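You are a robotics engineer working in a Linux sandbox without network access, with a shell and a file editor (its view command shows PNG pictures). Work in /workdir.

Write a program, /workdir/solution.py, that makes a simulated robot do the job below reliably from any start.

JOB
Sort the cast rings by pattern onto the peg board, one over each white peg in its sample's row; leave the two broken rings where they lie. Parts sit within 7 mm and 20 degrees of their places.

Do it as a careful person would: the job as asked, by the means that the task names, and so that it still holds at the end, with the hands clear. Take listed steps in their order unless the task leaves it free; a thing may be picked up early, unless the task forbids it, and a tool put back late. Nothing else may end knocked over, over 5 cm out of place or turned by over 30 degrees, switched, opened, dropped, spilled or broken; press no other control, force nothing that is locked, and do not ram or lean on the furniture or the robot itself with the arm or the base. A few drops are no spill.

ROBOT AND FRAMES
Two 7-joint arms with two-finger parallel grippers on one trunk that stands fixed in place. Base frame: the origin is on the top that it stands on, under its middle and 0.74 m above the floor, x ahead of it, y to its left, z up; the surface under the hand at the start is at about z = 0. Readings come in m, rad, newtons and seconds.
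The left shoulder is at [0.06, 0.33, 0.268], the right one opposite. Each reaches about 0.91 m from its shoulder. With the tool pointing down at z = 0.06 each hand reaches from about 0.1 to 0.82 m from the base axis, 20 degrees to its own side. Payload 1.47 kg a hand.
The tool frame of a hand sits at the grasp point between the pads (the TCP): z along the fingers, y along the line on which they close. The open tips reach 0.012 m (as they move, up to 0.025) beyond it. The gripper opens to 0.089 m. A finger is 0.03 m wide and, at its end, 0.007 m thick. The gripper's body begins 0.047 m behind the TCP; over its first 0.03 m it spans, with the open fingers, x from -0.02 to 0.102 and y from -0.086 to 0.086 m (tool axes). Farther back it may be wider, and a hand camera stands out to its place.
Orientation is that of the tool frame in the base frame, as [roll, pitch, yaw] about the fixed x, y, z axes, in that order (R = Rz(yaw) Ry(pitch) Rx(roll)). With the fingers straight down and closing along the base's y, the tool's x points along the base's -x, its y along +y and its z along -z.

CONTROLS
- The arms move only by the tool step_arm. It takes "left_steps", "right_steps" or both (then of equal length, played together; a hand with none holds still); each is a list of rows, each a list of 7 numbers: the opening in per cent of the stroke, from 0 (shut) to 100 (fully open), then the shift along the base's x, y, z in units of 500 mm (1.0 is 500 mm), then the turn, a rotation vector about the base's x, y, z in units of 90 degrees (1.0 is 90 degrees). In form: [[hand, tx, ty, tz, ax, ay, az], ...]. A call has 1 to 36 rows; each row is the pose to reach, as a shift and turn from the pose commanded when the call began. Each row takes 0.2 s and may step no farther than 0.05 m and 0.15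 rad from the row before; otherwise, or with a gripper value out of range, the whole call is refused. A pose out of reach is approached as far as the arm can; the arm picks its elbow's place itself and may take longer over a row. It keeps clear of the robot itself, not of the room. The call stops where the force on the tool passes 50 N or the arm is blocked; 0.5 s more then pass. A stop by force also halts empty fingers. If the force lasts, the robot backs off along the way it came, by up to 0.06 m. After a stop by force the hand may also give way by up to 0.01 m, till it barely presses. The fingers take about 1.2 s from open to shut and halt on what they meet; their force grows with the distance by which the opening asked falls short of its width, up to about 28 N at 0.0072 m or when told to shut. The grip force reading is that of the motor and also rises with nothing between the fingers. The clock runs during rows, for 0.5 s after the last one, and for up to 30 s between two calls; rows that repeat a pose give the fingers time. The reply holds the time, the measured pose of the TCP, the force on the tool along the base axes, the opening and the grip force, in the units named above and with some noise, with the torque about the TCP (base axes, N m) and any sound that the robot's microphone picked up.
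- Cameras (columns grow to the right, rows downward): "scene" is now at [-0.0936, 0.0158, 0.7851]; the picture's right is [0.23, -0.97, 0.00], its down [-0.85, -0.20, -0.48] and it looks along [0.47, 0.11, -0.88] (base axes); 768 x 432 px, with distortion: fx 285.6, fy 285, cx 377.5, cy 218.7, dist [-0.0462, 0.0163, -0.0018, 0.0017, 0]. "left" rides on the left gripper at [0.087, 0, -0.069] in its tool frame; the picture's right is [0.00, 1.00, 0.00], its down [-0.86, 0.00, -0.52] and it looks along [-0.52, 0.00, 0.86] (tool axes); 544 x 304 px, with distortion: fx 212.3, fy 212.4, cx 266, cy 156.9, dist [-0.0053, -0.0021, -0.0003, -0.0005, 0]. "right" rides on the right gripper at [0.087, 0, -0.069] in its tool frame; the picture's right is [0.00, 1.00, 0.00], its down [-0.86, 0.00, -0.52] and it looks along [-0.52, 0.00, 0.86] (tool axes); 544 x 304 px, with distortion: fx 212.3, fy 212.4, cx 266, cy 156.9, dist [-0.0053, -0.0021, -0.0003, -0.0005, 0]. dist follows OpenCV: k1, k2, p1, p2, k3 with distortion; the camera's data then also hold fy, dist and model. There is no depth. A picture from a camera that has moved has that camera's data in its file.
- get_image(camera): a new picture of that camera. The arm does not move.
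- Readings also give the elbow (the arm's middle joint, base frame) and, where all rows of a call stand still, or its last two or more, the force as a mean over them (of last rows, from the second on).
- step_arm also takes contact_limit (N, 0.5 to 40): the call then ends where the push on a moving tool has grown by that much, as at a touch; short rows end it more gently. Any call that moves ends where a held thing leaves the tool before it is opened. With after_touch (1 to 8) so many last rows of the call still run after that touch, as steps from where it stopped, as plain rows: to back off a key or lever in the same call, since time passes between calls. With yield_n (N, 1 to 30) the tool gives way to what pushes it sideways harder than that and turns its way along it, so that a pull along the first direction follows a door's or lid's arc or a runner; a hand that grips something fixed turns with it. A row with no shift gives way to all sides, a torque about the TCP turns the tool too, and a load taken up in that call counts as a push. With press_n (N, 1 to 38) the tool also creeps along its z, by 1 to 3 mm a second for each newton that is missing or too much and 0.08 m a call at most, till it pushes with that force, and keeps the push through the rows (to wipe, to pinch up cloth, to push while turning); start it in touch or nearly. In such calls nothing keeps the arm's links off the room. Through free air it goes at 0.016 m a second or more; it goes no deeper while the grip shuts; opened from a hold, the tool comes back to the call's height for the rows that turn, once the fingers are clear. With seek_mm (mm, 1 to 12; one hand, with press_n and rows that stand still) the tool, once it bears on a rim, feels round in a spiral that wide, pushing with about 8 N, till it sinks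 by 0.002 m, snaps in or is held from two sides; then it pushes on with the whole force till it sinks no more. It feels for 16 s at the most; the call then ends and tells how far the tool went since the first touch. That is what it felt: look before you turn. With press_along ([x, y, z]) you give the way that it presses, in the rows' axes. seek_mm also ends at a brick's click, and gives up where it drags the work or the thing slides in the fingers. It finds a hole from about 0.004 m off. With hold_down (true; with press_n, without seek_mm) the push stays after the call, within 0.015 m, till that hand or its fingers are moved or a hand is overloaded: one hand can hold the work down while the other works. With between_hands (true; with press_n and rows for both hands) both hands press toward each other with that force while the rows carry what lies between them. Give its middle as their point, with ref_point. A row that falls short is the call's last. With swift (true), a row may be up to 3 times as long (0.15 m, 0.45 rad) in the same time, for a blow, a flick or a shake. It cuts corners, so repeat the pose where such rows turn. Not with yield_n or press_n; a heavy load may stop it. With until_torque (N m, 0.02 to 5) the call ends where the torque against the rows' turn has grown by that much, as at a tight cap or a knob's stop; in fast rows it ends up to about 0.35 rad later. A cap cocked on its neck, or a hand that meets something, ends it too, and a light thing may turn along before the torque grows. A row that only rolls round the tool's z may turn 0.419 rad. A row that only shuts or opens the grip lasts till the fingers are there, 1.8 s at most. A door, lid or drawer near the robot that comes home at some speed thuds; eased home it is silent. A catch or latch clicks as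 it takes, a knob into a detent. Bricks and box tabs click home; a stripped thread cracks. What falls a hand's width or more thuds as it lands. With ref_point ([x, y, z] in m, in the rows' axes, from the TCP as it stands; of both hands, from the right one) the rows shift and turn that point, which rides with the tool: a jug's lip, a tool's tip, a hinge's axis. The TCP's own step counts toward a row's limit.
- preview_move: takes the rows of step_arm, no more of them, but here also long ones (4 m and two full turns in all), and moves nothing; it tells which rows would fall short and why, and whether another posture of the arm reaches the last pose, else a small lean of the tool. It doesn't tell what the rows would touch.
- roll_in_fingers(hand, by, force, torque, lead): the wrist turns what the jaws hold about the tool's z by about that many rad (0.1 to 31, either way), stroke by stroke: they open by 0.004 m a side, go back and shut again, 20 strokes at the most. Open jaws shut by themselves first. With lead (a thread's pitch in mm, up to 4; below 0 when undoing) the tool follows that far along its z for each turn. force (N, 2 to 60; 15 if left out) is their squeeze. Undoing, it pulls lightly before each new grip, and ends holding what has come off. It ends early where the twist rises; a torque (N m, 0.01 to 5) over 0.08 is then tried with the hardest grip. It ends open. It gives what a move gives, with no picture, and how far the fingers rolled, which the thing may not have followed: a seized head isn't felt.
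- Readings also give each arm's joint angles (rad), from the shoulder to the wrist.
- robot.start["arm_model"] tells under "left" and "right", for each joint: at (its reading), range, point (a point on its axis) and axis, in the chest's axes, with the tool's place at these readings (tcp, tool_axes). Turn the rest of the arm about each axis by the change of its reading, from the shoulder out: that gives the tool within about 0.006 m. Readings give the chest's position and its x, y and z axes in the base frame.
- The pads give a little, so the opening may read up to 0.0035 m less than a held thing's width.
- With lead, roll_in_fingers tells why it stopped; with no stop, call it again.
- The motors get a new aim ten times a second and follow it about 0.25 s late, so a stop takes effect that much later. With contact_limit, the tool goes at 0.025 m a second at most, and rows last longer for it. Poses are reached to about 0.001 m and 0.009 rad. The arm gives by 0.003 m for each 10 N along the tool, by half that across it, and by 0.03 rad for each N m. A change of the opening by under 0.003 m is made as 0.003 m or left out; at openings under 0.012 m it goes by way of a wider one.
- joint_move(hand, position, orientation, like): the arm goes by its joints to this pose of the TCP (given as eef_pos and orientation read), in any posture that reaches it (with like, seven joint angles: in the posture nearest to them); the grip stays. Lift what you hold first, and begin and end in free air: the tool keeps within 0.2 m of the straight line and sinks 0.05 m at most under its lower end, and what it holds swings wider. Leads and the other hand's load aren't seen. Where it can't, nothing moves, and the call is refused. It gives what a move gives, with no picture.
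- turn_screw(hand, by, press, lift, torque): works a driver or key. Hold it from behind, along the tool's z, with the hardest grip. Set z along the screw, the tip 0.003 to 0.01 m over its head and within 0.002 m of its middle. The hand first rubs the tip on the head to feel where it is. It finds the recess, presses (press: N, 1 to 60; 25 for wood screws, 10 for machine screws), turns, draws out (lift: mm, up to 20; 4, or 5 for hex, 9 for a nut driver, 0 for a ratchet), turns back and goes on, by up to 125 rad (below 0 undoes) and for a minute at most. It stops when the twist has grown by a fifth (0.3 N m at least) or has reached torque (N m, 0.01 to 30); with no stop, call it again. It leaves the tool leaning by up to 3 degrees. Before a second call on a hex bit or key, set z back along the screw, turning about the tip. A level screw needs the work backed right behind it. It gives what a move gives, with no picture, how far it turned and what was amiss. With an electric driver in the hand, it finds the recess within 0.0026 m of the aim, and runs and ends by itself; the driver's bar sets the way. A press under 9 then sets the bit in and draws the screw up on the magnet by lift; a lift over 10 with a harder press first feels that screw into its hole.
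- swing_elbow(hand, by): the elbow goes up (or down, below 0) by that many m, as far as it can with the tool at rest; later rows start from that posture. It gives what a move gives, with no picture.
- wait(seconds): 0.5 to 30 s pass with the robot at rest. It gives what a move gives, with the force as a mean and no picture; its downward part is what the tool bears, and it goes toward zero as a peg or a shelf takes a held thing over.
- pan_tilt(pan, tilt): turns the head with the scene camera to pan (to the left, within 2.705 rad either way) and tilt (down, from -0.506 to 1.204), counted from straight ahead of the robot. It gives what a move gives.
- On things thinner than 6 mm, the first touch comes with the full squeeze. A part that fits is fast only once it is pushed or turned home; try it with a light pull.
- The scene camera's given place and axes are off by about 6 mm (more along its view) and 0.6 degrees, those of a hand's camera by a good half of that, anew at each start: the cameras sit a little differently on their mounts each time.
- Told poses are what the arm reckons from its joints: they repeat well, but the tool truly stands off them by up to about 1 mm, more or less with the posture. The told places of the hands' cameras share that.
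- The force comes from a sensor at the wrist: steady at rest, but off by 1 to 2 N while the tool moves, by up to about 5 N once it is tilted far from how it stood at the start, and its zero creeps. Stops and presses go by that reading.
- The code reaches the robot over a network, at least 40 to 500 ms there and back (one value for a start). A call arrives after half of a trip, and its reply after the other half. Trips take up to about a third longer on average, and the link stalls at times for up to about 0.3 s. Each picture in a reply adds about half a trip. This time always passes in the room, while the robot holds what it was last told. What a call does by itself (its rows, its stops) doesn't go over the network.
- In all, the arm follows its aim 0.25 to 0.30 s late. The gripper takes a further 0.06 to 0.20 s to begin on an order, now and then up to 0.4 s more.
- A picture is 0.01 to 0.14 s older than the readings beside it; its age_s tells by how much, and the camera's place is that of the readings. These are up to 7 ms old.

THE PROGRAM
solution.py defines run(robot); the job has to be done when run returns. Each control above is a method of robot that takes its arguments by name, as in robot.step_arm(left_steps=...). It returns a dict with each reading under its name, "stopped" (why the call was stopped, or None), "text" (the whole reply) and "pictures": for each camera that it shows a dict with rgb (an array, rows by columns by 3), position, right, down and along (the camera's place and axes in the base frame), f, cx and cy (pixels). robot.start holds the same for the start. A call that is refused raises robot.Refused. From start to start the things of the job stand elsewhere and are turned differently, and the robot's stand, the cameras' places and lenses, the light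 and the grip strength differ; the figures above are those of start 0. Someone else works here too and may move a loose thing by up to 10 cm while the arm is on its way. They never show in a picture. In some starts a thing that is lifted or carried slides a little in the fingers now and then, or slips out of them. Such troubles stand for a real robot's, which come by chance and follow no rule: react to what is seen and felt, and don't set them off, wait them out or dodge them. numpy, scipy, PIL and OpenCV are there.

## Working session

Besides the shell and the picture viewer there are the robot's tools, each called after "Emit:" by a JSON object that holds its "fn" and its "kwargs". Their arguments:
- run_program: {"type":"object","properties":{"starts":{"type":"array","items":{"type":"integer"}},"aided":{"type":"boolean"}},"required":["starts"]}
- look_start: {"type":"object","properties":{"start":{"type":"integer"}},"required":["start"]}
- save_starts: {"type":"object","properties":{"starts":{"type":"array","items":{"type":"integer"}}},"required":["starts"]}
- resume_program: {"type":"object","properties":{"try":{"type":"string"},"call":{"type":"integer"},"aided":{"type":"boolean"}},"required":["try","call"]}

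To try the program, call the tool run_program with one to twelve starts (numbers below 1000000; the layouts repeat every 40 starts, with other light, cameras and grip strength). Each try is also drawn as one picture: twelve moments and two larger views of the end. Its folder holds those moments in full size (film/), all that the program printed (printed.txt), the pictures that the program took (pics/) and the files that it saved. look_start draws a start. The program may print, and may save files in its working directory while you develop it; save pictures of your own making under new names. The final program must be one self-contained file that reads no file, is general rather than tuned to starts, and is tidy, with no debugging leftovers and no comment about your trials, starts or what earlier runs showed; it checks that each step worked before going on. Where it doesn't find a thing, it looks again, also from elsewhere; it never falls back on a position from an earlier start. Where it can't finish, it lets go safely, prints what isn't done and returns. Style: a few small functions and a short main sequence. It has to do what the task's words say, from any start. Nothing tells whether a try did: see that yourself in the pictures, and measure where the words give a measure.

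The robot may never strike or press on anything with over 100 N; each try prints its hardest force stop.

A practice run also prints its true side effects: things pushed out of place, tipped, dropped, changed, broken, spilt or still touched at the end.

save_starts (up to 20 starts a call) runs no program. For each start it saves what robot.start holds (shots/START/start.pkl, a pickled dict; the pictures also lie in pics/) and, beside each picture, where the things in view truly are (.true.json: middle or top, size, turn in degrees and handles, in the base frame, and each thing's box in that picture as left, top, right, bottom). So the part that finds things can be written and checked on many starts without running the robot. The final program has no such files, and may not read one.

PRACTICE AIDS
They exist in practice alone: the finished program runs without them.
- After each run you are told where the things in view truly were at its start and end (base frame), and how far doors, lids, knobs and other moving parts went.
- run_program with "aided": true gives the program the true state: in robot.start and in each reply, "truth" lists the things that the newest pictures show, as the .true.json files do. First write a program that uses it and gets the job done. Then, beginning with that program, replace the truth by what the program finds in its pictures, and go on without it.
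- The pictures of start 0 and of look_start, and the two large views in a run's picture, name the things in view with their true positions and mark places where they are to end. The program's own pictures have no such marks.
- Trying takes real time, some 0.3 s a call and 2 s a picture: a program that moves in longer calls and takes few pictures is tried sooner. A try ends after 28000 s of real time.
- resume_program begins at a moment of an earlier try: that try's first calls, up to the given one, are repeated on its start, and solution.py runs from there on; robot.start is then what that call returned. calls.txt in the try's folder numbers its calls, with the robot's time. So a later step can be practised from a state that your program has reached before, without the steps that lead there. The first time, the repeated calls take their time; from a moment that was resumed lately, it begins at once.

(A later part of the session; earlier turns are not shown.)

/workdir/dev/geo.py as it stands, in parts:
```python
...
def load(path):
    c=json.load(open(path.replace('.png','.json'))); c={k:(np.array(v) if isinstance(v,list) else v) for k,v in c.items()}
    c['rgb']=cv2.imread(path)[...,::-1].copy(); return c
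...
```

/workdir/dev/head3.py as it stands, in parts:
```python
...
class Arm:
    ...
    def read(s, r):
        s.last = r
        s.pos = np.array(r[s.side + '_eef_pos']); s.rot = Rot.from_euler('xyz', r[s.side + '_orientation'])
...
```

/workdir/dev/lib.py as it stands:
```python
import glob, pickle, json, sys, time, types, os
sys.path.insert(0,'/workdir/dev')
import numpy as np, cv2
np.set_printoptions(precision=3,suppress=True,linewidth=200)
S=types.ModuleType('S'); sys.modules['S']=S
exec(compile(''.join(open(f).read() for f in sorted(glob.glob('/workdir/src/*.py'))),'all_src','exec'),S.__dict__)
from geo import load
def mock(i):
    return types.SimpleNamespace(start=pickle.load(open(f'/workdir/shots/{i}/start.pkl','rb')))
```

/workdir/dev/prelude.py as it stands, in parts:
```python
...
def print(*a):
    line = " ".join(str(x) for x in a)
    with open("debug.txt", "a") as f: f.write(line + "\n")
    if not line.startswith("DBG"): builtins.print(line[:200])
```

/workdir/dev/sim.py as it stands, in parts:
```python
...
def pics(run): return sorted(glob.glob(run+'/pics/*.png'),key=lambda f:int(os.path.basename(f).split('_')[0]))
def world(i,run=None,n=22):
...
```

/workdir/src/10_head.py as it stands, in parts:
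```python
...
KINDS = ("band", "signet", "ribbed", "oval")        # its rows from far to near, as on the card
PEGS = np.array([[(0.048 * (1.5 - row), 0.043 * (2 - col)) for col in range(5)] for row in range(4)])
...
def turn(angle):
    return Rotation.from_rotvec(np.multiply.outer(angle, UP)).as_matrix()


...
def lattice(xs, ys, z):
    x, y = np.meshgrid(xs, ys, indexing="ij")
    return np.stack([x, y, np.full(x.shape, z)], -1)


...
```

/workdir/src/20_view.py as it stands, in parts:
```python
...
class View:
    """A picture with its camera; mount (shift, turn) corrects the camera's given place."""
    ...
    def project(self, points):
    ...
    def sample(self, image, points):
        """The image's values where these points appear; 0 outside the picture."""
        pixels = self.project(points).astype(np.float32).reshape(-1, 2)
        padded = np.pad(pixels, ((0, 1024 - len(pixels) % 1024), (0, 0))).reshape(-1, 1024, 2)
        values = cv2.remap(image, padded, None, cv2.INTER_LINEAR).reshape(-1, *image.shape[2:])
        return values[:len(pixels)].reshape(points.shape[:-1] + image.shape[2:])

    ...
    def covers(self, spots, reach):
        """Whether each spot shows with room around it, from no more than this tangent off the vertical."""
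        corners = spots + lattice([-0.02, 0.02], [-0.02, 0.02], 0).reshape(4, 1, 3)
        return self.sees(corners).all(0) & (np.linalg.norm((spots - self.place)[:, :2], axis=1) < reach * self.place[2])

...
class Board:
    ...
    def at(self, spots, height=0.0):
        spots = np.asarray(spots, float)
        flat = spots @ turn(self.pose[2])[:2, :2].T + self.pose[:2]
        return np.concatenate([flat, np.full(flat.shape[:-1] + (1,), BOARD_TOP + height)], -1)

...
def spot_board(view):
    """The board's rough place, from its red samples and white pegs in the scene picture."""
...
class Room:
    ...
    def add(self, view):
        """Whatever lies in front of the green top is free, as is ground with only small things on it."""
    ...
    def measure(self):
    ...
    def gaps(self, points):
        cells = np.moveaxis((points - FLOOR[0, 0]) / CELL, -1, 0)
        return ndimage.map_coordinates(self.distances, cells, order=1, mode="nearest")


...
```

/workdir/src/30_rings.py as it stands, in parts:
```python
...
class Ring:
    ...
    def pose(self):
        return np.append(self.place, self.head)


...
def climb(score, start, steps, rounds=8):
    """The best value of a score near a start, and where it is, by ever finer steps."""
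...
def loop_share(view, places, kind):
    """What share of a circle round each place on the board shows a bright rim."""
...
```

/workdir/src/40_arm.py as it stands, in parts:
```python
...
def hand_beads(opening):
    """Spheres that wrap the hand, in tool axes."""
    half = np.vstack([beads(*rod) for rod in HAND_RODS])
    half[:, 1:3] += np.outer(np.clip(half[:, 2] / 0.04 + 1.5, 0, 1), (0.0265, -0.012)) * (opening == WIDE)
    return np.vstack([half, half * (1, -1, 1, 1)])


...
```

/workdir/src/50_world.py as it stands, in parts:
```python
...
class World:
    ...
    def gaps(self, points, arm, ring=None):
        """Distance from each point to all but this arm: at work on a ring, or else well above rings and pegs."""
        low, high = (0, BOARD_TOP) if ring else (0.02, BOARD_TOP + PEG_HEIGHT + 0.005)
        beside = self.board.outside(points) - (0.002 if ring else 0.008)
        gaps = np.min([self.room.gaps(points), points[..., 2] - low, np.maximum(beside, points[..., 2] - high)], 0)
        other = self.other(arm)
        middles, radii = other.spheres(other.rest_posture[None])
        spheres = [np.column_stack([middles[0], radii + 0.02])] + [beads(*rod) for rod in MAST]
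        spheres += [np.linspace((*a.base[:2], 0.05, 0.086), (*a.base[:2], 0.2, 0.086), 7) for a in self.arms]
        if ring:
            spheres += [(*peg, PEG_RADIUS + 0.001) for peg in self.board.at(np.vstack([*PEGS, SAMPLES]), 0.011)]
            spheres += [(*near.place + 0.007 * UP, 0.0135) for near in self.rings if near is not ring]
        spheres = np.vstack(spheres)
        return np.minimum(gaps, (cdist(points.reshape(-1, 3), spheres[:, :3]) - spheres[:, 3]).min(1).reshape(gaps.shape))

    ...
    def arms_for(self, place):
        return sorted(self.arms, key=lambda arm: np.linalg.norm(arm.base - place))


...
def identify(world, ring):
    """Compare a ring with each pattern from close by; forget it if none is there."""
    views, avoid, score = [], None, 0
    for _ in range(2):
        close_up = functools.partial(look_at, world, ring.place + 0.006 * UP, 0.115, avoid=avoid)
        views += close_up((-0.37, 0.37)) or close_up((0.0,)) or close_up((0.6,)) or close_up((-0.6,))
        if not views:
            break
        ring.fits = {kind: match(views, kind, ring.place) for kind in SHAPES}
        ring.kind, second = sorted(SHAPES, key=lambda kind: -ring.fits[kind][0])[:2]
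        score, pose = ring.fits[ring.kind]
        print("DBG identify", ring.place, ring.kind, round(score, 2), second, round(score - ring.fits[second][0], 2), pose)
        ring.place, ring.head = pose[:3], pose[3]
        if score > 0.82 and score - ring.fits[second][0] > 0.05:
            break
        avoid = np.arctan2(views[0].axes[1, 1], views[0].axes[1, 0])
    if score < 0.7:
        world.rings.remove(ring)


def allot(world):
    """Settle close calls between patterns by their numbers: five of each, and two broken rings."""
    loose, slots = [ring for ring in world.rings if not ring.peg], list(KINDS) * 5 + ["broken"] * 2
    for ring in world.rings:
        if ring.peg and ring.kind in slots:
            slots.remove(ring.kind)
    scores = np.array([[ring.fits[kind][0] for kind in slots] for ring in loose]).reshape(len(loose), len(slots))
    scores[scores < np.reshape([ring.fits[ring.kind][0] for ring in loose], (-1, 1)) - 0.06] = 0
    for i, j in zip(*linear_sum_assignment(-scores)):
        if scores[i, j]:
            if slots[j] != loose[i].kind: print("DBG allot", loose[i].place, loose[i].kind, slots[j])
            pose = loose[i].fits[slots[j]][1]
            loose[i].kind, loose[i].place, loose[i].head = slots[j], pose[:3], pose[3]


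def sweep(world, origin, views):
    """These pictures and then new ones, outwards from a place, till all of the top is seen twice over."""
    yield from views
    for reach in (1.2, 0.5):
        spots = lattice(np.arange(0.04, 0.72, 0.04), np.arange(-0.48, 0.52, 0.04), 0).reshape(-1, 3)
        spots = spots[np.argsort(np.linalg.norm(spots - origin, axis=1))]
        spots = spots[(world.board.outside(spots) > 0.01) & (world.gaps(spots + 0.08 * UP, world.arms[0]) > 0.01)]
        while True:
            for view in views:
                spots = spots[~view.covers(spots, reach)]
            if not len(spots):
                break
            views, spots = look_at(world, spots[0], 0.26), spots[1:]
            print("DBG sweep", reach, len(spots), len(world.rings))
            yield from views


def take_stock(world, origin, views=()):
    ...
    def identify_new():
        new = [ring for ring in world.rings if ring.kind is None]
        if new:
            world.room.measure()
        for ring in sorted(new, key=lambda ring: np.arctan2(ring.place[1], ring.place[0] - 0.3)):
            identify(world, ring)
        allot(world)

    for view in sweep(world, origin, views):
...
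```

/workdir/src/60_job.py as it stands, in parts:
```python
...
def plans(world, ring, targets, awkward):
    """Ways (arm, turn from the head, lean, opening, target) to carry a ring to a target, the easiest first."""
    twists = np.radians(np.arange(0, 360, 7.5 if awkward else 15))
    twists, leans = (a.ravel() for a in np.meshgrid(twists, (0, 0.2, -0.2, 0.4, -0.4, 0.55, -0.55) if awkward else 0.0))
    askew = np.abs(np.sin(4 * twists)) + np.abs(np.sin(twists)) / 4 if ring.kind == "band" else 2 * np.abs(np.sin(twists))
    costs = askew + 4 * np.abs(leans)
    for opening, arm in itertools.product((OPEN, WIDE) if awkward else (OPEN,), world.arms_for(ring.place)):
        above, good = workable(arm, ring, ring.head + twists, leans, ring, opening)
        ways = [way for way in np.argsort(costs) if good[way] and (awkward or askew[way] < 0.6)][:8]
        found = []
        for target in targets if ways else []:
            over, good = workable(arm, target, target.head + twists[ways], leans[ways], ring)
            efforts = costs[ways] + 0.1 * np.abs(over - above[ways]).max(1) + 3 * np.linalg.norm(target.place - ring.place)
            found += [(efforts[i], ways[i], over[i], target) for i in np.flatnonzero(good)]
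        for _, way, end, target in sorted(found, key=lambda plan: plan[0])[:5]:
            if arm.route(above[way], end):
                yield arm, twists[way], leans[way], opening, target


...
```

```bash
cd /workdir; python - <<'E'
def sub(f,a,b):
    s=open(f).read(); assert s.count(a)==1,(f,a,s.count(a)); open(f,'w').write(s.replace(a,b))
W='src/50_world.py'; J='src/60_job.py'; A='src/40_arm.py'
sub(W,"np.linspace((*a.base[:2], 0.05, 0.086), (*a.base[:2], 0.2, 0.086), 7)","np.linspace((*a.base[:2], 0.057, 0.0855), (*a.base[:2], 0.2, 0.0855), 8)")
sub(A,"(0.0265, -0.012)","(0.028, -0.012)")
sub(J,'''    twists = np.radians(np.arange(0, 360, 7.5 if awkward else 15))
    twists, leans = (a.ravel() for a in np.meshgrid(twists, (0, 0.2, -0.2, 0.4, -0.4, 0.55, -0.55) if awkward else 0.0))
''','''    twists, leans = np.radians(np.arange(0, 360, 15)), 0.0
    if awkward:
        x, y, _ = ring.place - world.arms_for(ring.place)[0].base
        twists = np.arctan2(y, x) - ring.head + np.radians(np.arange(0, 360, 7.5))
        leans = 0, 0.2, -0.2, 0.4, -0.4, 0.55, -0.55, -0.8
    twists, leans = (a.ravel() for a in np.meshgrid(twists, leans))
''')
sub(W,'''    if score < 0.7:
        world.rings.remove(ring)
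''','''    for view in views:
        world.room.add(view)
    if score < 0.7:
        world.rings.remove(ring)
''')
sub(W,'''        allot(world)

    for view''','''        if new:
            world.room.measure()
            allot(world)

    for view''')
E
cat > dev/b.py <<'E'
from sim import *
for st in (0,1,3,4,6,7):
    run=f'runs/014_start{st}'; log=open(run+'/debug.txt').read(); fs=pics(run)
    bs=re.findall(r'DBG board \[(.*?)\] mount \[(.*?)\]',log)[:2]
    B=S.Board(np.mean([np.array(b[0].split(),float) for b in bs],0)); M={s:np.array(b[1].split(),float)/1000 for s,b in zip(('left','right'),bs)}
    def shares(files):
        out=[]
        for f in files:
            if 'scene' in f: continue
            v=S.View(load(f),M['left' if 'left' in f else 'right'])
            if v.place[2]>0.27: continue
            for r,c in np.ndindex(4,5):
                p=B.at(S.PEGS[r,c])[None]
                if v.covers(p,0.42)[0]: out.append(S.loop_share(v,p,S.KINDS[r])[0])
        return np.sort(out)
    a=shares(fs[4:16]); b=shares(fs[-14:])
    print(st,'empty',len(a),a[-5:],'full',len(b),b[:10])
E
python dev/b.py; (python dev/a.py 014_start4 14 19 15 18 > /tmp/a1.txt 2>&1 &  python dev/a.py 014_start6 17 9 11 5 > /tmp/a2.txt 2>&1; wait; cat /tmp/a1.txt /tmp/a2.txt | grep "==\|NONE\| 100 \|-0.8\|Err")
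```

```text
0 empty 54 [0.25 0.25 0.25 0.25 0.25] full 54 [0.542 0.667 0.75  0.75  0.792 0.833 0.833 0.833 0.833 0.833]
1 empty 52 [0.25 0.25 0.25 0.25 0.25] full 40 [0.167 0.667 0.708 0.75  0.75  0.75  0.75  0.792 0.833 0.875]
3 empty 46 [0.25  0.292 0.292 0.292 0.292] full 37 [0.25  0.25  0.667 0.708 0.708 0.708 0.708 0.708 0.708 0.708]
4 empty 47 [0.25 0.25 0.25 0.25 0.25] full 31 [0.208 0.208 0.542 0.667 0.75  0.75  0.792 0.792 0.875 0.875]
6 empty 50 [0.25 0.25 0.25 0.25 0.25] full 0 []
7 empty 59 [0.25  0.25  0.25  0.292 0.292] full 53 [0.875 0.917 0.958 0.958 1.    1.    1.    1.    1.    1.   ]
== 014_start4 21
0 reloc signet [ 0.154 -0.311  0.   ] right 416 0.55 100 [ 0.36 -0.3   0.  ] [False, False, True, True] 2.0
NONE band [0.142 0.398 0.   ] [False, True, True, True]
== 14 16
0 reloc band [0.477 0.229 0.   ] left 222 -0.8 100 [0.48 0.27 0.  ] [True] 3.0
0 reloc ribbed [ 0.103 -0.254  0.   ] left 201 0.55 100 [ 0.3  -0.27  0.  ] [False, False, True, True] 2.7
== 19 16
0 reloc signet [ 0.127 -0.269  0.   ] right 442 0.55 100 [ 0.3  -0.33  0.  ] [True] 1.7
== 15 16
0 reloc band [0.101 0.243 0.   ] left -139 0.55 100 [0.18 0.12 0.  ] [True] 1.8
== 18 16
== 014_start6 22
NONE band [0.532 0.194 0.   ] [True]
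== 17 16
== 9 16
NONE band [0.456 0.248 0.   ] [True]
== 11 16
== 5 16
```

```bash
cd /workdir; cat > dev/b.py <<'E'
from sim import *
ims=[]
for st,n in ((6,22),(6,70),(4,70)):
    run=f'runs/014_start{st}'; w=world(st,run,n)
    v=S.View(load([f for f in pics(run) if 'scene' in f][1]),hand=False)
    pts=S.lattice(np.arange(0.72,0.3,-0.0012),np.arange(0.42,-0.6,-0.0012),0.)
    im=np.ascontiguousarray(v.sample(v.rgb,pts).astype(np.uint8)[...,::-1])
    for z,col in ((0.01,(0,0,255)),(0.06,(0,255,255)),(0.12,(255,0,0)),(0.2,(255,0,255))):
        m=(w.room.gaps(pts+(0,0,z))<0).astype(np.uint8)
        cv2.drawContours(im,cv2.findContours(m,cv2.RETR_LIST,cv2.CHAIN_APPROX_NONE)[0],-1,col,1)
    ims.append(im)
cv2.imwrite('/tmp/m.png',np.vstack(ims))
E
python dev/b.py
```

```text
DBG walls 0.65 0.465 663071
DBG walls 0.675 0.465 657372
DBG walls 0.65 0.465 663071
DBG walls 0.675 0.47 647382
DBG walls 0.625 0.515 634215
DBG walls 0.625 0.52 627668
```

View /tmp/m.png

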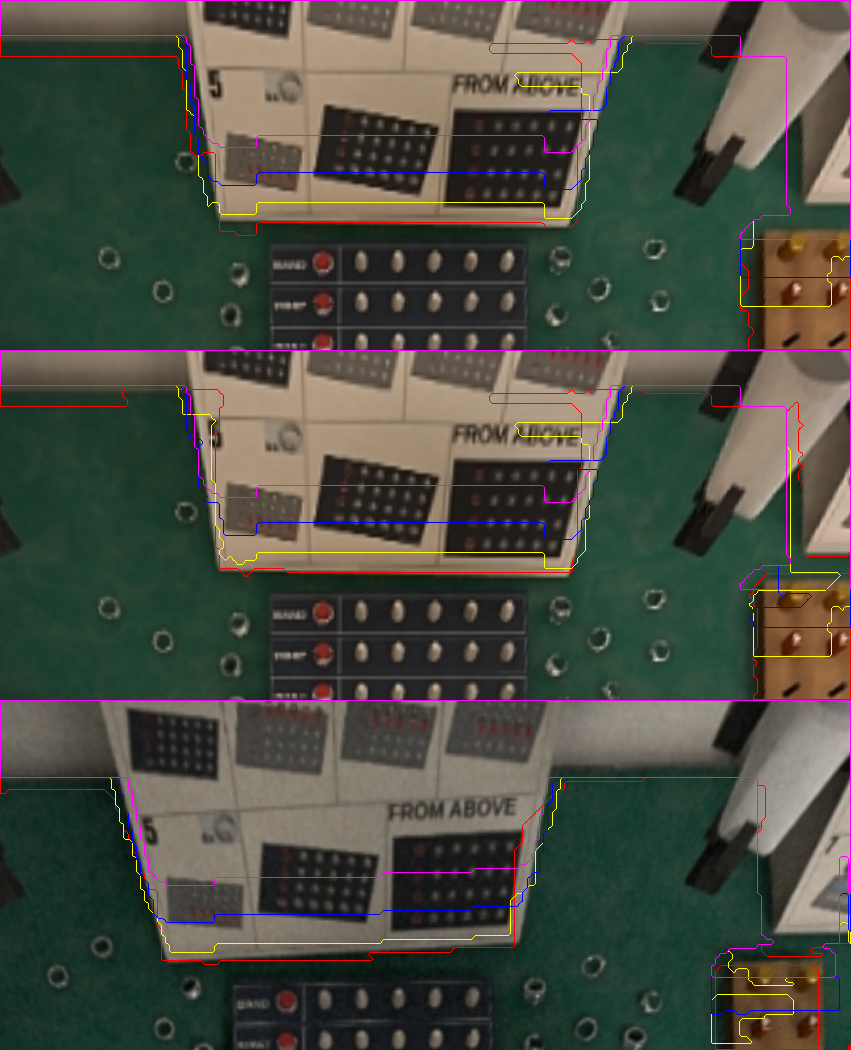

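```bash
cd /workdir; cat > dev/b.py <<'E'
from sim import *
import itertools
def outline(width,lean):
    ups=np.linspace(0.01,0.11,12); up=np.array([np.cos(lean),0,np.sin(lean)])
    edge=[(0,y,0.002) for y in np.linspace(-0.2,0.2,24)]+[u*up+(0,s*width/2,0.002) for s in (1,-1) for u in ups]
    inward=[up]*24+[(0,-s,0) for s in (1,-1) for u in ups]
    return np.array(edge),np.array(inward)
ims=[]
for st in (0,1,3,4,6,7):
    run=f'runs/014_start{st}'; v=S.View(load([f for f in pics(run) if 'scene' in f][1]),hand=False); B=S.spot_board(v)
    def score(poses):
        out=[]
        for p in poses:
            e,i=outline(p[3],p[4]); R=S.turn(p[2])
            a,b=(v.sample(v.red,(e+k*i)@R.T+(p[0],p[1],0)) for k in (0.003,-0.003))
            out.append((a-b).mean())
        return np.array(out)
    tries=np.array(list(itertools.product(B.pose[0]+np.arange(0.1,0.17,0.005),B.pose[1]+np.arange(0,0.1,0.01),np.radians([-4,-2,0,2,4]),[0.42],[np.pi/3])))
    s,p=S.climb(score,tries[score(tries).argmax()],(0.002,0.003,0.01,0.003,0.04))
    print(st,round(s),p[:2]-B.pose[:2],np.degrees(p[[2,4]]),p[3])
    up=np.array([np.cos(p[4]),0,np.sin(p[4])]); c=np.array([(0,-.5,0),(0,.5,0),(0,.5,0),(0,-.5,0)])*p[3]+np.outer([0,0,0.297,0.297],up)
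    im=np.ascontiguousarray(v.rgb.astype(np.uint8)[...,::-1]); cv2.polylines(im,[v.project(c@S.turn(p[2]).T+(p[0],p[1],0)).round().astype(np.int32)],True,(0,0,255))
    ims.append(cv2.resize(im[40:240,260:560],None,fx=1.5,fy=1.5))
cv2.imwrite('/tmp/m.png',np.vstack([np.hstack(ims[:3]),np.hstack(ims[3:])]))
E
python dev/b.py
```

```text
0 96 [0.148 0.067] [ 3.241 58.936] 0.418800963
1 89 [0.13  0.074] [ 0.2   58.362] 0.42260421
3 93 [0.145 0.063] [-2.289 57.989] 0.42278391
4 98 [0.139 0.066] [ 3.128 57.298] 0.4236880629
6 118 [0.13  0.047] [-1.046 56.759] 0.419647053
7 93 [0.142 0.003] [-0.222 59.095] 0.4251
```

View /tmp/m.png

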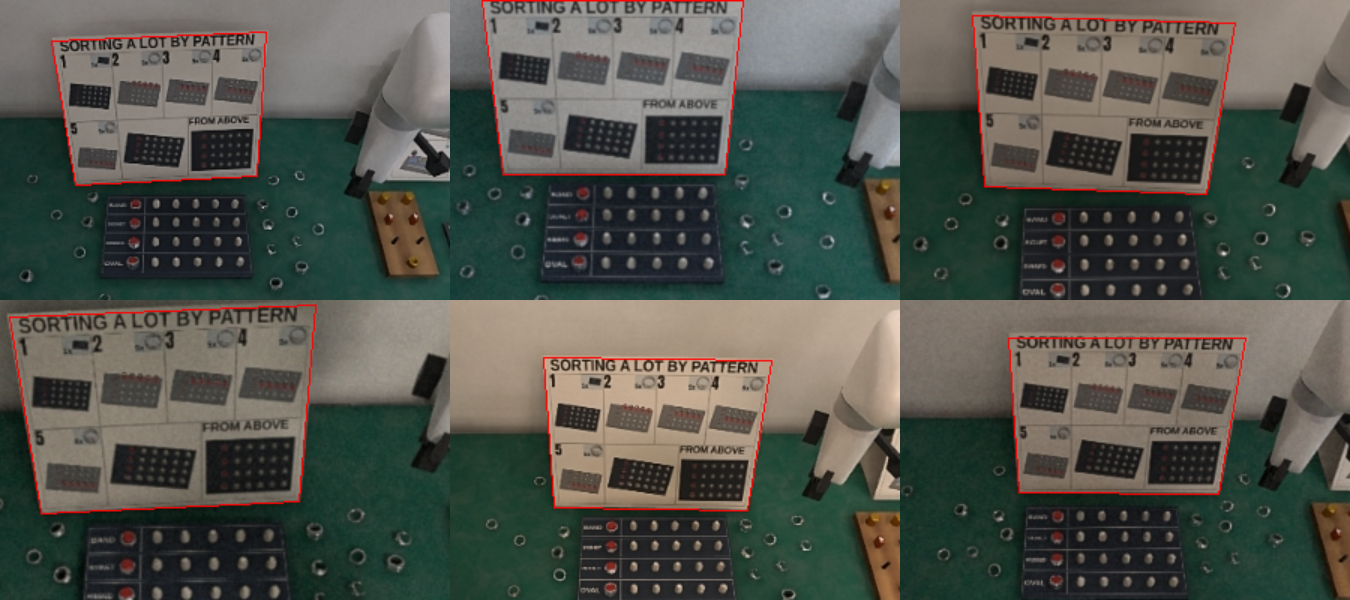

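```bash
cd /workdir && wc -l src/*.py && cat src/10_head.py src/20_view.py
```

```text
   68 src/10_head.py
  222 src/20_view.py
   82 src/30_rings.py
  208 src/40_arm.py
  195 src/50_world.py
  242 src/60_job.py
 1017 total
"""Sort the cast rings by pattern onto the peg board.

Lengths are in metres and angles in radians, in the base frame, unless a name says mm.
A tool pose is (position, rotation matrix); its heading is where the camera side points.
"""
import contextlib
import functools
import itertools
from dataclasses import dataclass

import cv2
import numpy as np
from scipy import ndimage
from scipy.linalg import block_diag
from scipy.optimize import least_squares, linear_sum_assignment
from scipy.sparse.csgraph import dijkstra
from scipy.spatial.distance import cdist
from scipy.spatial.transform import Rotation

UP = np.array([0.0, 0.0, 1.0])

# The board, in its own axes: x away from the robot, y towards the samples.
KINDS = ("band", "signet", "ribbed", "oval")        # its rows from far to near, as on the card
PEGS = np.array([[(0.048 * (1.5 - row), 0.043 * (2 - col)) for col in range(5)] for row in range(4)])
SAMPLES = PEGS[:, 0] + (0, 0.045)
BOARD_MIDDLE, BOARD_HALF = np.array([0, 0.042]), np.array([0.101, 0.153])
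BOARD_TOP, PEG_HEIGHT, PEG_RADIUS = 0.014, 0.018, 0.007

HOVER = 0.047                                       # height of the fingertips over the top between moves

# The hand, in tool axes.
TIP = 0.025                                         # reach of the nearly shut fingers
CAMERA = np.array([0.087, 0.0, -0.069])
CAMERA_AXES = np.array([[0, 1, 0], [-0.856, 0, -0.517], [-0.517, 0, 0.856]])
WIDE, OPEN, LOOSE, SHUT = 100, 40, 33, 0            # openings in per cent


class Trouble(Exception):
    """A step did not work out."""


class NoWay(Trouble):
    """The hand cannot be brought to a pose."""


def turn(angle):
    return Rotation.from_rotvec(np.multiply.outer(angle, UP)).as_matrix()


def wrap(angle):
    return (angle + np.pi) % (2 * np.pi) - np.pi


def pointing(heading, lean=0.0):
    """The tool pointing down; a positive lean lowers the camera side."""
    heading, lean = np.broadcast_arrays(heading, lean)
    return Rotation.from_euler("xyz", np.stack([np.full(lean.shape, np.pi), lean, heading], -1)).as_matrix()


def lattice(xs, ys, z):
    x, y = np.meshgrid(xs, ys, indexing="ij")
    return np.stack([x, y, np.full(x.shape, z)], -1)


def disc(radius):
    return cv2.getStructuringElement(cv2.MORPH_ELLIPSE, (2 * radius + 1,) * 2)


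# ---------------------------------------------------------------- pictures

class View:
    """A picture with its camera; mount (shift, turn) corrects the camera's given place."""

    def __init__(self, picture, mount=np.zeros(6), hand=True):
        self.picture, self.hand = picture, hand
        self.rgb = picture["rgb"].astype(np.float32)
        self.red = self.rgb[..., 0].copy()
        self.usable = np.ones(self.rgb.shape[:2], np.float32)
        if hand:
            self.usable[int(picture["cy"]) + 15:] = 0     # the fingers fill the lower part
        self.remount(mount)

    def remount(self, mount):
        axes = np.array([self.picture[k] for k in ("right", "down", "along")])
        self.place = self.picture["position"] + mount[:3] @ axes
        self.axes = Rotation.from_rotvec(mount[3:]).as_matrix() @ axes
        return self

    def project(self, points):
        p = self.picture
        k1, k2, p1, p2, _ = p["dist"]
        local = (points - self.place) @ self.axes.T
        x, y = (np.clip(local[..., i] / np.maximum(local[..., 2], 1e-3), -2, 2) for i in (0, 1))
        r2 = x * x + y * y
        gain = 1 + k1 * r2 + k2 * r2 * r2 + 2 * p1 * y + 2 * p2 * x
        return np.stack([p["f"] * (x * gain + p2 * r2) + p["cx"], p["fy"] * (y * gain + p1 * r2) + p["cy"]], -1)

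    def sample(self, image, points):
        """The image's values where these points appear; 0 outside the picture."""
        pixels = self.project(points).astype(np.float32).reshape(-1, 2)
        padded = np.pad(pixels, ((0, 1024 - len(pixels) % 1024), (0, 0))).reshape(-1, 1024, 2)
        values = cv2.remap(image, padded, None, cv2.INTER_LINEAR).reshape(-1, *image.shape[2:])
        return values[:len(pixels)].reshape(points.shape[:-1] + image.shape[2:])

    def sees(self, points):
        return self.sample(self.usable, points) > 0.99

    def covers(self, spots, reach):
        """Whether each spot shows with room around it, from no more than this tangent off the vertical."""
        corners = spots + lattice([-0.02, 0.02], [-0.02, 0.02], 0).reshape(4, 1, 3)
        return self.sees(corners).all(0) & (np.linalg.norm((spots - self.place)[:, :2], axis=1) < reach * self.place[2])

    def green(self):
        """1 where the picture shows the green top."""
        r, g, b = cv2.split(cv2.GaussianBlur(self.rgb, (0, 0), 0.8) + 2)
        return ((g > 1.45 * r) & (g > 1.02 * b)).astype(np.float32)


def blobs(mask, points):
    """Middle and extents (short, long) of each patch of a mask laid over a lattice of points."""
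    step = np.linalg.norm(points[0, 0] - points[0, 1])
    labels, _ = ndimage.label(mask, np.ones((3, 3)))
    for number, box in enumerate(ndimage.find_objects(labels), 1):
        inside = labels[box] == number
        sides = cv2.minAreaRect(np.argwhere(inside))[1]
        yield points[box][inside].mean(0), (np.sort(sides) + 1) * step


# ---------------------------------------------------------------- the board

@dataclass
class Board:
    pose: np.ndarray                                # x, y, turn

    def at(self, spots, height=0.0):
        spots = np.asarray(spots, float)
        flat = spots @ turn(self.pose[2])[:2, :2].T + self.pose[:2]
        return np.concatenate([flat, np.full(flat.shape[:-1] + (1,), BOARD_TOP + height)], -1)

    def outside(self, points):
        """How far points lie beyond the board's edge; below 0 over the board."""
        local = (points[..., :2] - self.pose[:2]) @ turn(self.pose[2])[:2, :2]
        return (np.abs(local - BOARD_MIDDLE) - BOARD_HALF).max(-1)


def spot_board(view):
    """The board's rough place, from its red samples and white pegs in the scene picture."""
    points = lattice(np.arange(0.1, 0.7, 0.002), np.arange(-0.45, 0.45, 0.002), BOARD_TOP + 0.01)
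    r, g, b = cv2.split(view.sample(view.rgb, points))
    red = np.clip((r - np.maximum(g, b)) / (r + 20), 0, None)
    dots = ndimage.gaussian_filter(red, 2)
    peaks = points[(dots == ndimage.maximum_filter(dots, 11)) & (dots > 0.15)][:, :2]
    best = None
    for far, near in itertools.permutations(peaks, 2):
        angle = np.arctan2(*(far - near)[::-1])
        if abs(np.linalg.norm(far - near) - 0.144) > 0.012 or abs(angle) > np.pi / 3:
            continue
        board = Board(np.array([*(far + near) / 2 - turn(angle)[:2, :2] @ SAMPLES.mean(0), angle]))
        misfit = cdist(board.at(SAMPLES)[:, :2], peaks).min(1).max()
        pegs, gaps = (view.sample(view.rgb[..., 0], board.at(PEGS - shift, 0.01)).mean() for shift in (0, (0, 0.02)))
        if misfit < 0.008 and (best is None or pegs / gaps > best[0]):
            best = pegs / gaps, board
    return best[1] if best and best[0] > 1.1 else None


def peg_marks(view, board):
    """The pixel at the middle of each peg (row, column) that shows near its expected place."""
    marks = {}
    for row, col in np.ndindex(PEGS.shape[:2]):
        span = np.arange(-0.024, 0.0241, 0.0004)
        points = lattice(span, span, 0) + board.at(PEGS[row, col], 0.0085)
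        patch = view.sample(view.rgb[..., 0], points)
        dark, light = np.percentile(patch, (25, 95))
        if light < 1.4 * dark:
            continue
        solid = cv2.morphologyEx((patch > dark + 0.3 * (light - dark)).astype(np.uint8), cv2.MORPH_OPEN, disc(9))
        for middle, (short, long) in blobs(solid, points):
            around = lattice([-0.011, 0.011], [-0.011, 0.011], 0) + middle
            if 0.012 < short < 0.019 and long < 0.034 and view.sees(around).all() \
                    and np.linalg.norm(middle - points[60, 60]) < 0.012:
                marks[row, col] = view.project(middle)
    return marks


MOUNT_PLAY = np.repeat([0.01, 0.015], 3)            # a mount error that weighs as much as a pixel


def fit_board(views, board, mount, calibrate):
    """Refine the board's place on its pegs and, if asked, the camera's mount along with it."""
    shifts = lattice(*[np.arange(-0.027, 0.028, 0.003)] * 2, 0).reshape(-1, 3)
    tops = board.at(PEGS.reshape(-1, 2), 0.0085) + shifts[:, None]
    white = sum(view.sample(cv2.GaussianBlur(view.rgb.min(2), (0, 0), 3) * view.usable, tops).sum(1) for view in views)
    board = Board(board.pose + shifts[white.argmax()])
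    guess = np.concatenate([board.pose, mount if calibrate else []])
    for _ in range(2):
        marks = [peg_marks(view, board) for view in views]
        if sum(len(m) >= 6 for m in marks) < 3:
            raise Trouble("too few pegs are in sight")

        def errors(x):
            found = []
            for view, seen in zip(views, marks):
                view.remount(x[3:] if calibrate else mount)
                pixels = view.project(Board(x[:3]).at(PEGS, 0.0085))
                found += [pixels[peg] - pixel for peg, pixel in seen.items()]
            return np.append(found, x[3:] / MOUNT_PLAY[:len(x) - 3])

        guess = least_squares(errors, guess, loss="soft_l1", f_scale=0.5, x_scale=0.001).x
        misfit, board = np.median(np.abs(errors(guess))), Board(guess[:3])
    if misfit > (1.0 if calibrate else 2.0):
        raise Trouble("the pegs do not fit the board's pattern")
    print("DBG board", board.pose, "mount", guess[3:] * 1000, "misfit", misfit, [len(m) for m in marks])
    return board, guess[3:] if calibrate else mount


# ---------------------------------------------------------------- the room

CELL = 0.005
FLOOR = lattice(np.arange(-0.2, 0.95, CELL), np.arange(-0.8, 0.8, CELL), 0.0)
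LEVELS = np.arange(0, 0.4, CELL)
MAST = ((0, 0, 0), (0, 0, 0.07), 0.06), ((0.06, 0, 0.1), (-0.03, 0, 0.1), 0.035), ((0, 0, 0.1), (-0.1, 0, 0.7), 0.03)


def beads(start, end, radius):
    """A rod as a row of spheres (x, y, z, radius)."""
    count = int(np.linalg.norm(np.subtract(end, start)) / max(radius * 0.7, 0.006)) + 2
    return np.linspace((*start, radius), (*end, radius), count)


class Room:
    """The walls, the leaning cards and whatever else covers the green top, first from the scene camera."""

    def __init__(self, views, board):
        self.free, self.seen = board.outside(FLOOR) < 0.02, np.zeros(FLOOR.shape[:2], bool)
        self.cards = np.zeros((0, 3), int)
        for view in views:
            self.add(view)
        parts, _ = ndimage.label(~self.ground() & (FLOOR[..., 0] > board.pose[0]))
        cards = parts == parts[-1, FLOOR.shape[1] // 2]
        height = cards * np.minimum(0.01 + np.cumsum(cards, 0) * CELL * np.sqrt(3), 0.27)
        self.cards = np.argwhere(LEVELS < (height * (FLOOR[..., 0] < board.pose[0] + 0.4))[..., None])
        for view in views:
            self.add(view)
        self.measure()

    def add(self, view):
        """Whatever lies in front of the green top is free, as is ground with only small things on it."""
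        green = view.green() * view.usable
        free = cv2.morphologyEx((view.sample(green, FLOOR) > 0.5).astype(np.uint8), cv2.MORPH_OPEN, disc(1))
        free = cv2.morphologyEx(free, cv2.MORPH_CLOSE, np.ones((9, 9)))
        self.free |= cv2.erode(free, disc(1 if view.hand else 3)) > 0
        self.seen |= view.sees(FLOOR)
        top = cv2.erode(ndimage.binary_fill_holes(green).astype(np.float32), disc(4), borderValue=0)
        self.cards = self.cards[view.sample(top, self.cards * CELL + FLOOR[0, 0]) < 0.99]

    def ground(self):
        return ndimage.binary_closing(self.free, np.ones((7, 7)))

    def measure(self):
        free, x, y = self.ground(), FLOOR[..., 0], FLOOR[..., 1]
        back, left = x[free.sum(1) >= 6, 0].max(), y[0, free[x[:, 0] > 0.1].sum(0) >= 6].max()
        solid = (~free & self.seen & (x > 0.2))[..., None] & (LEVELS < 0.055)
        solid[tuple(self.cards.T)] = True
        solid[(x > back) | (y > left)] = True
        print("DBG walls", round(back, 3), round(left, 3), len(self.cards))
        self.distances = ndimage.distance_transform_edt(~solid, CELL).astype(np.float32) - CELL / 2

    def gaps(self, points):
        cells = np.moveaxis((points - FLOOR[0, 0]) / CELL, -1, 0)
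        return ndimage.map_coordinates(self.distances, cells, order=1, mode="nearest")


def find_specks(view, board):
    """Places of ring-sized shiny things on the green top."""
    points = lattice(np.arange(-0.05, 0.8, 0.001), np.arange(-0.6, 0.6, 0.001), 0.005)
    green, (r, g, _) = view.green(), cv2.split(cv2.GaussianBlur(view.rgb, (0, 0), 0.7))
    if green.mean() < 0.02:
        return []
    pale = view.sample((r - g * np.median((r / (g + 1))[green > 0])) / np.median(g[green > 0]), points)
    pale = ndimage.binary_propagation(pale > 0.4, mask=(pale > 0.15) & (board.outside(points) > 0.003))
    pale = cv2.morphologyEx(pale.astype(np.uint8), cv2.MORPH_CLOSE, disc(3))
    found = []
    for middle, (short, long) in blobs(pale, points):
        around = middle + 0.022 * np.array([turn(a)[0] for a in np.arange(0, 6.28, 0.4)])
        if short > 0.009 and 0.017 < long < 0.045 and np.hypot(*(middle - view.place)[:2]) < 1.8 * view.place[2] \
                and view.sees((around + 2 * middle) / 3).all() and view.sample(green, around).mean() > 0.5:
            found.append(middle)
    return found
```

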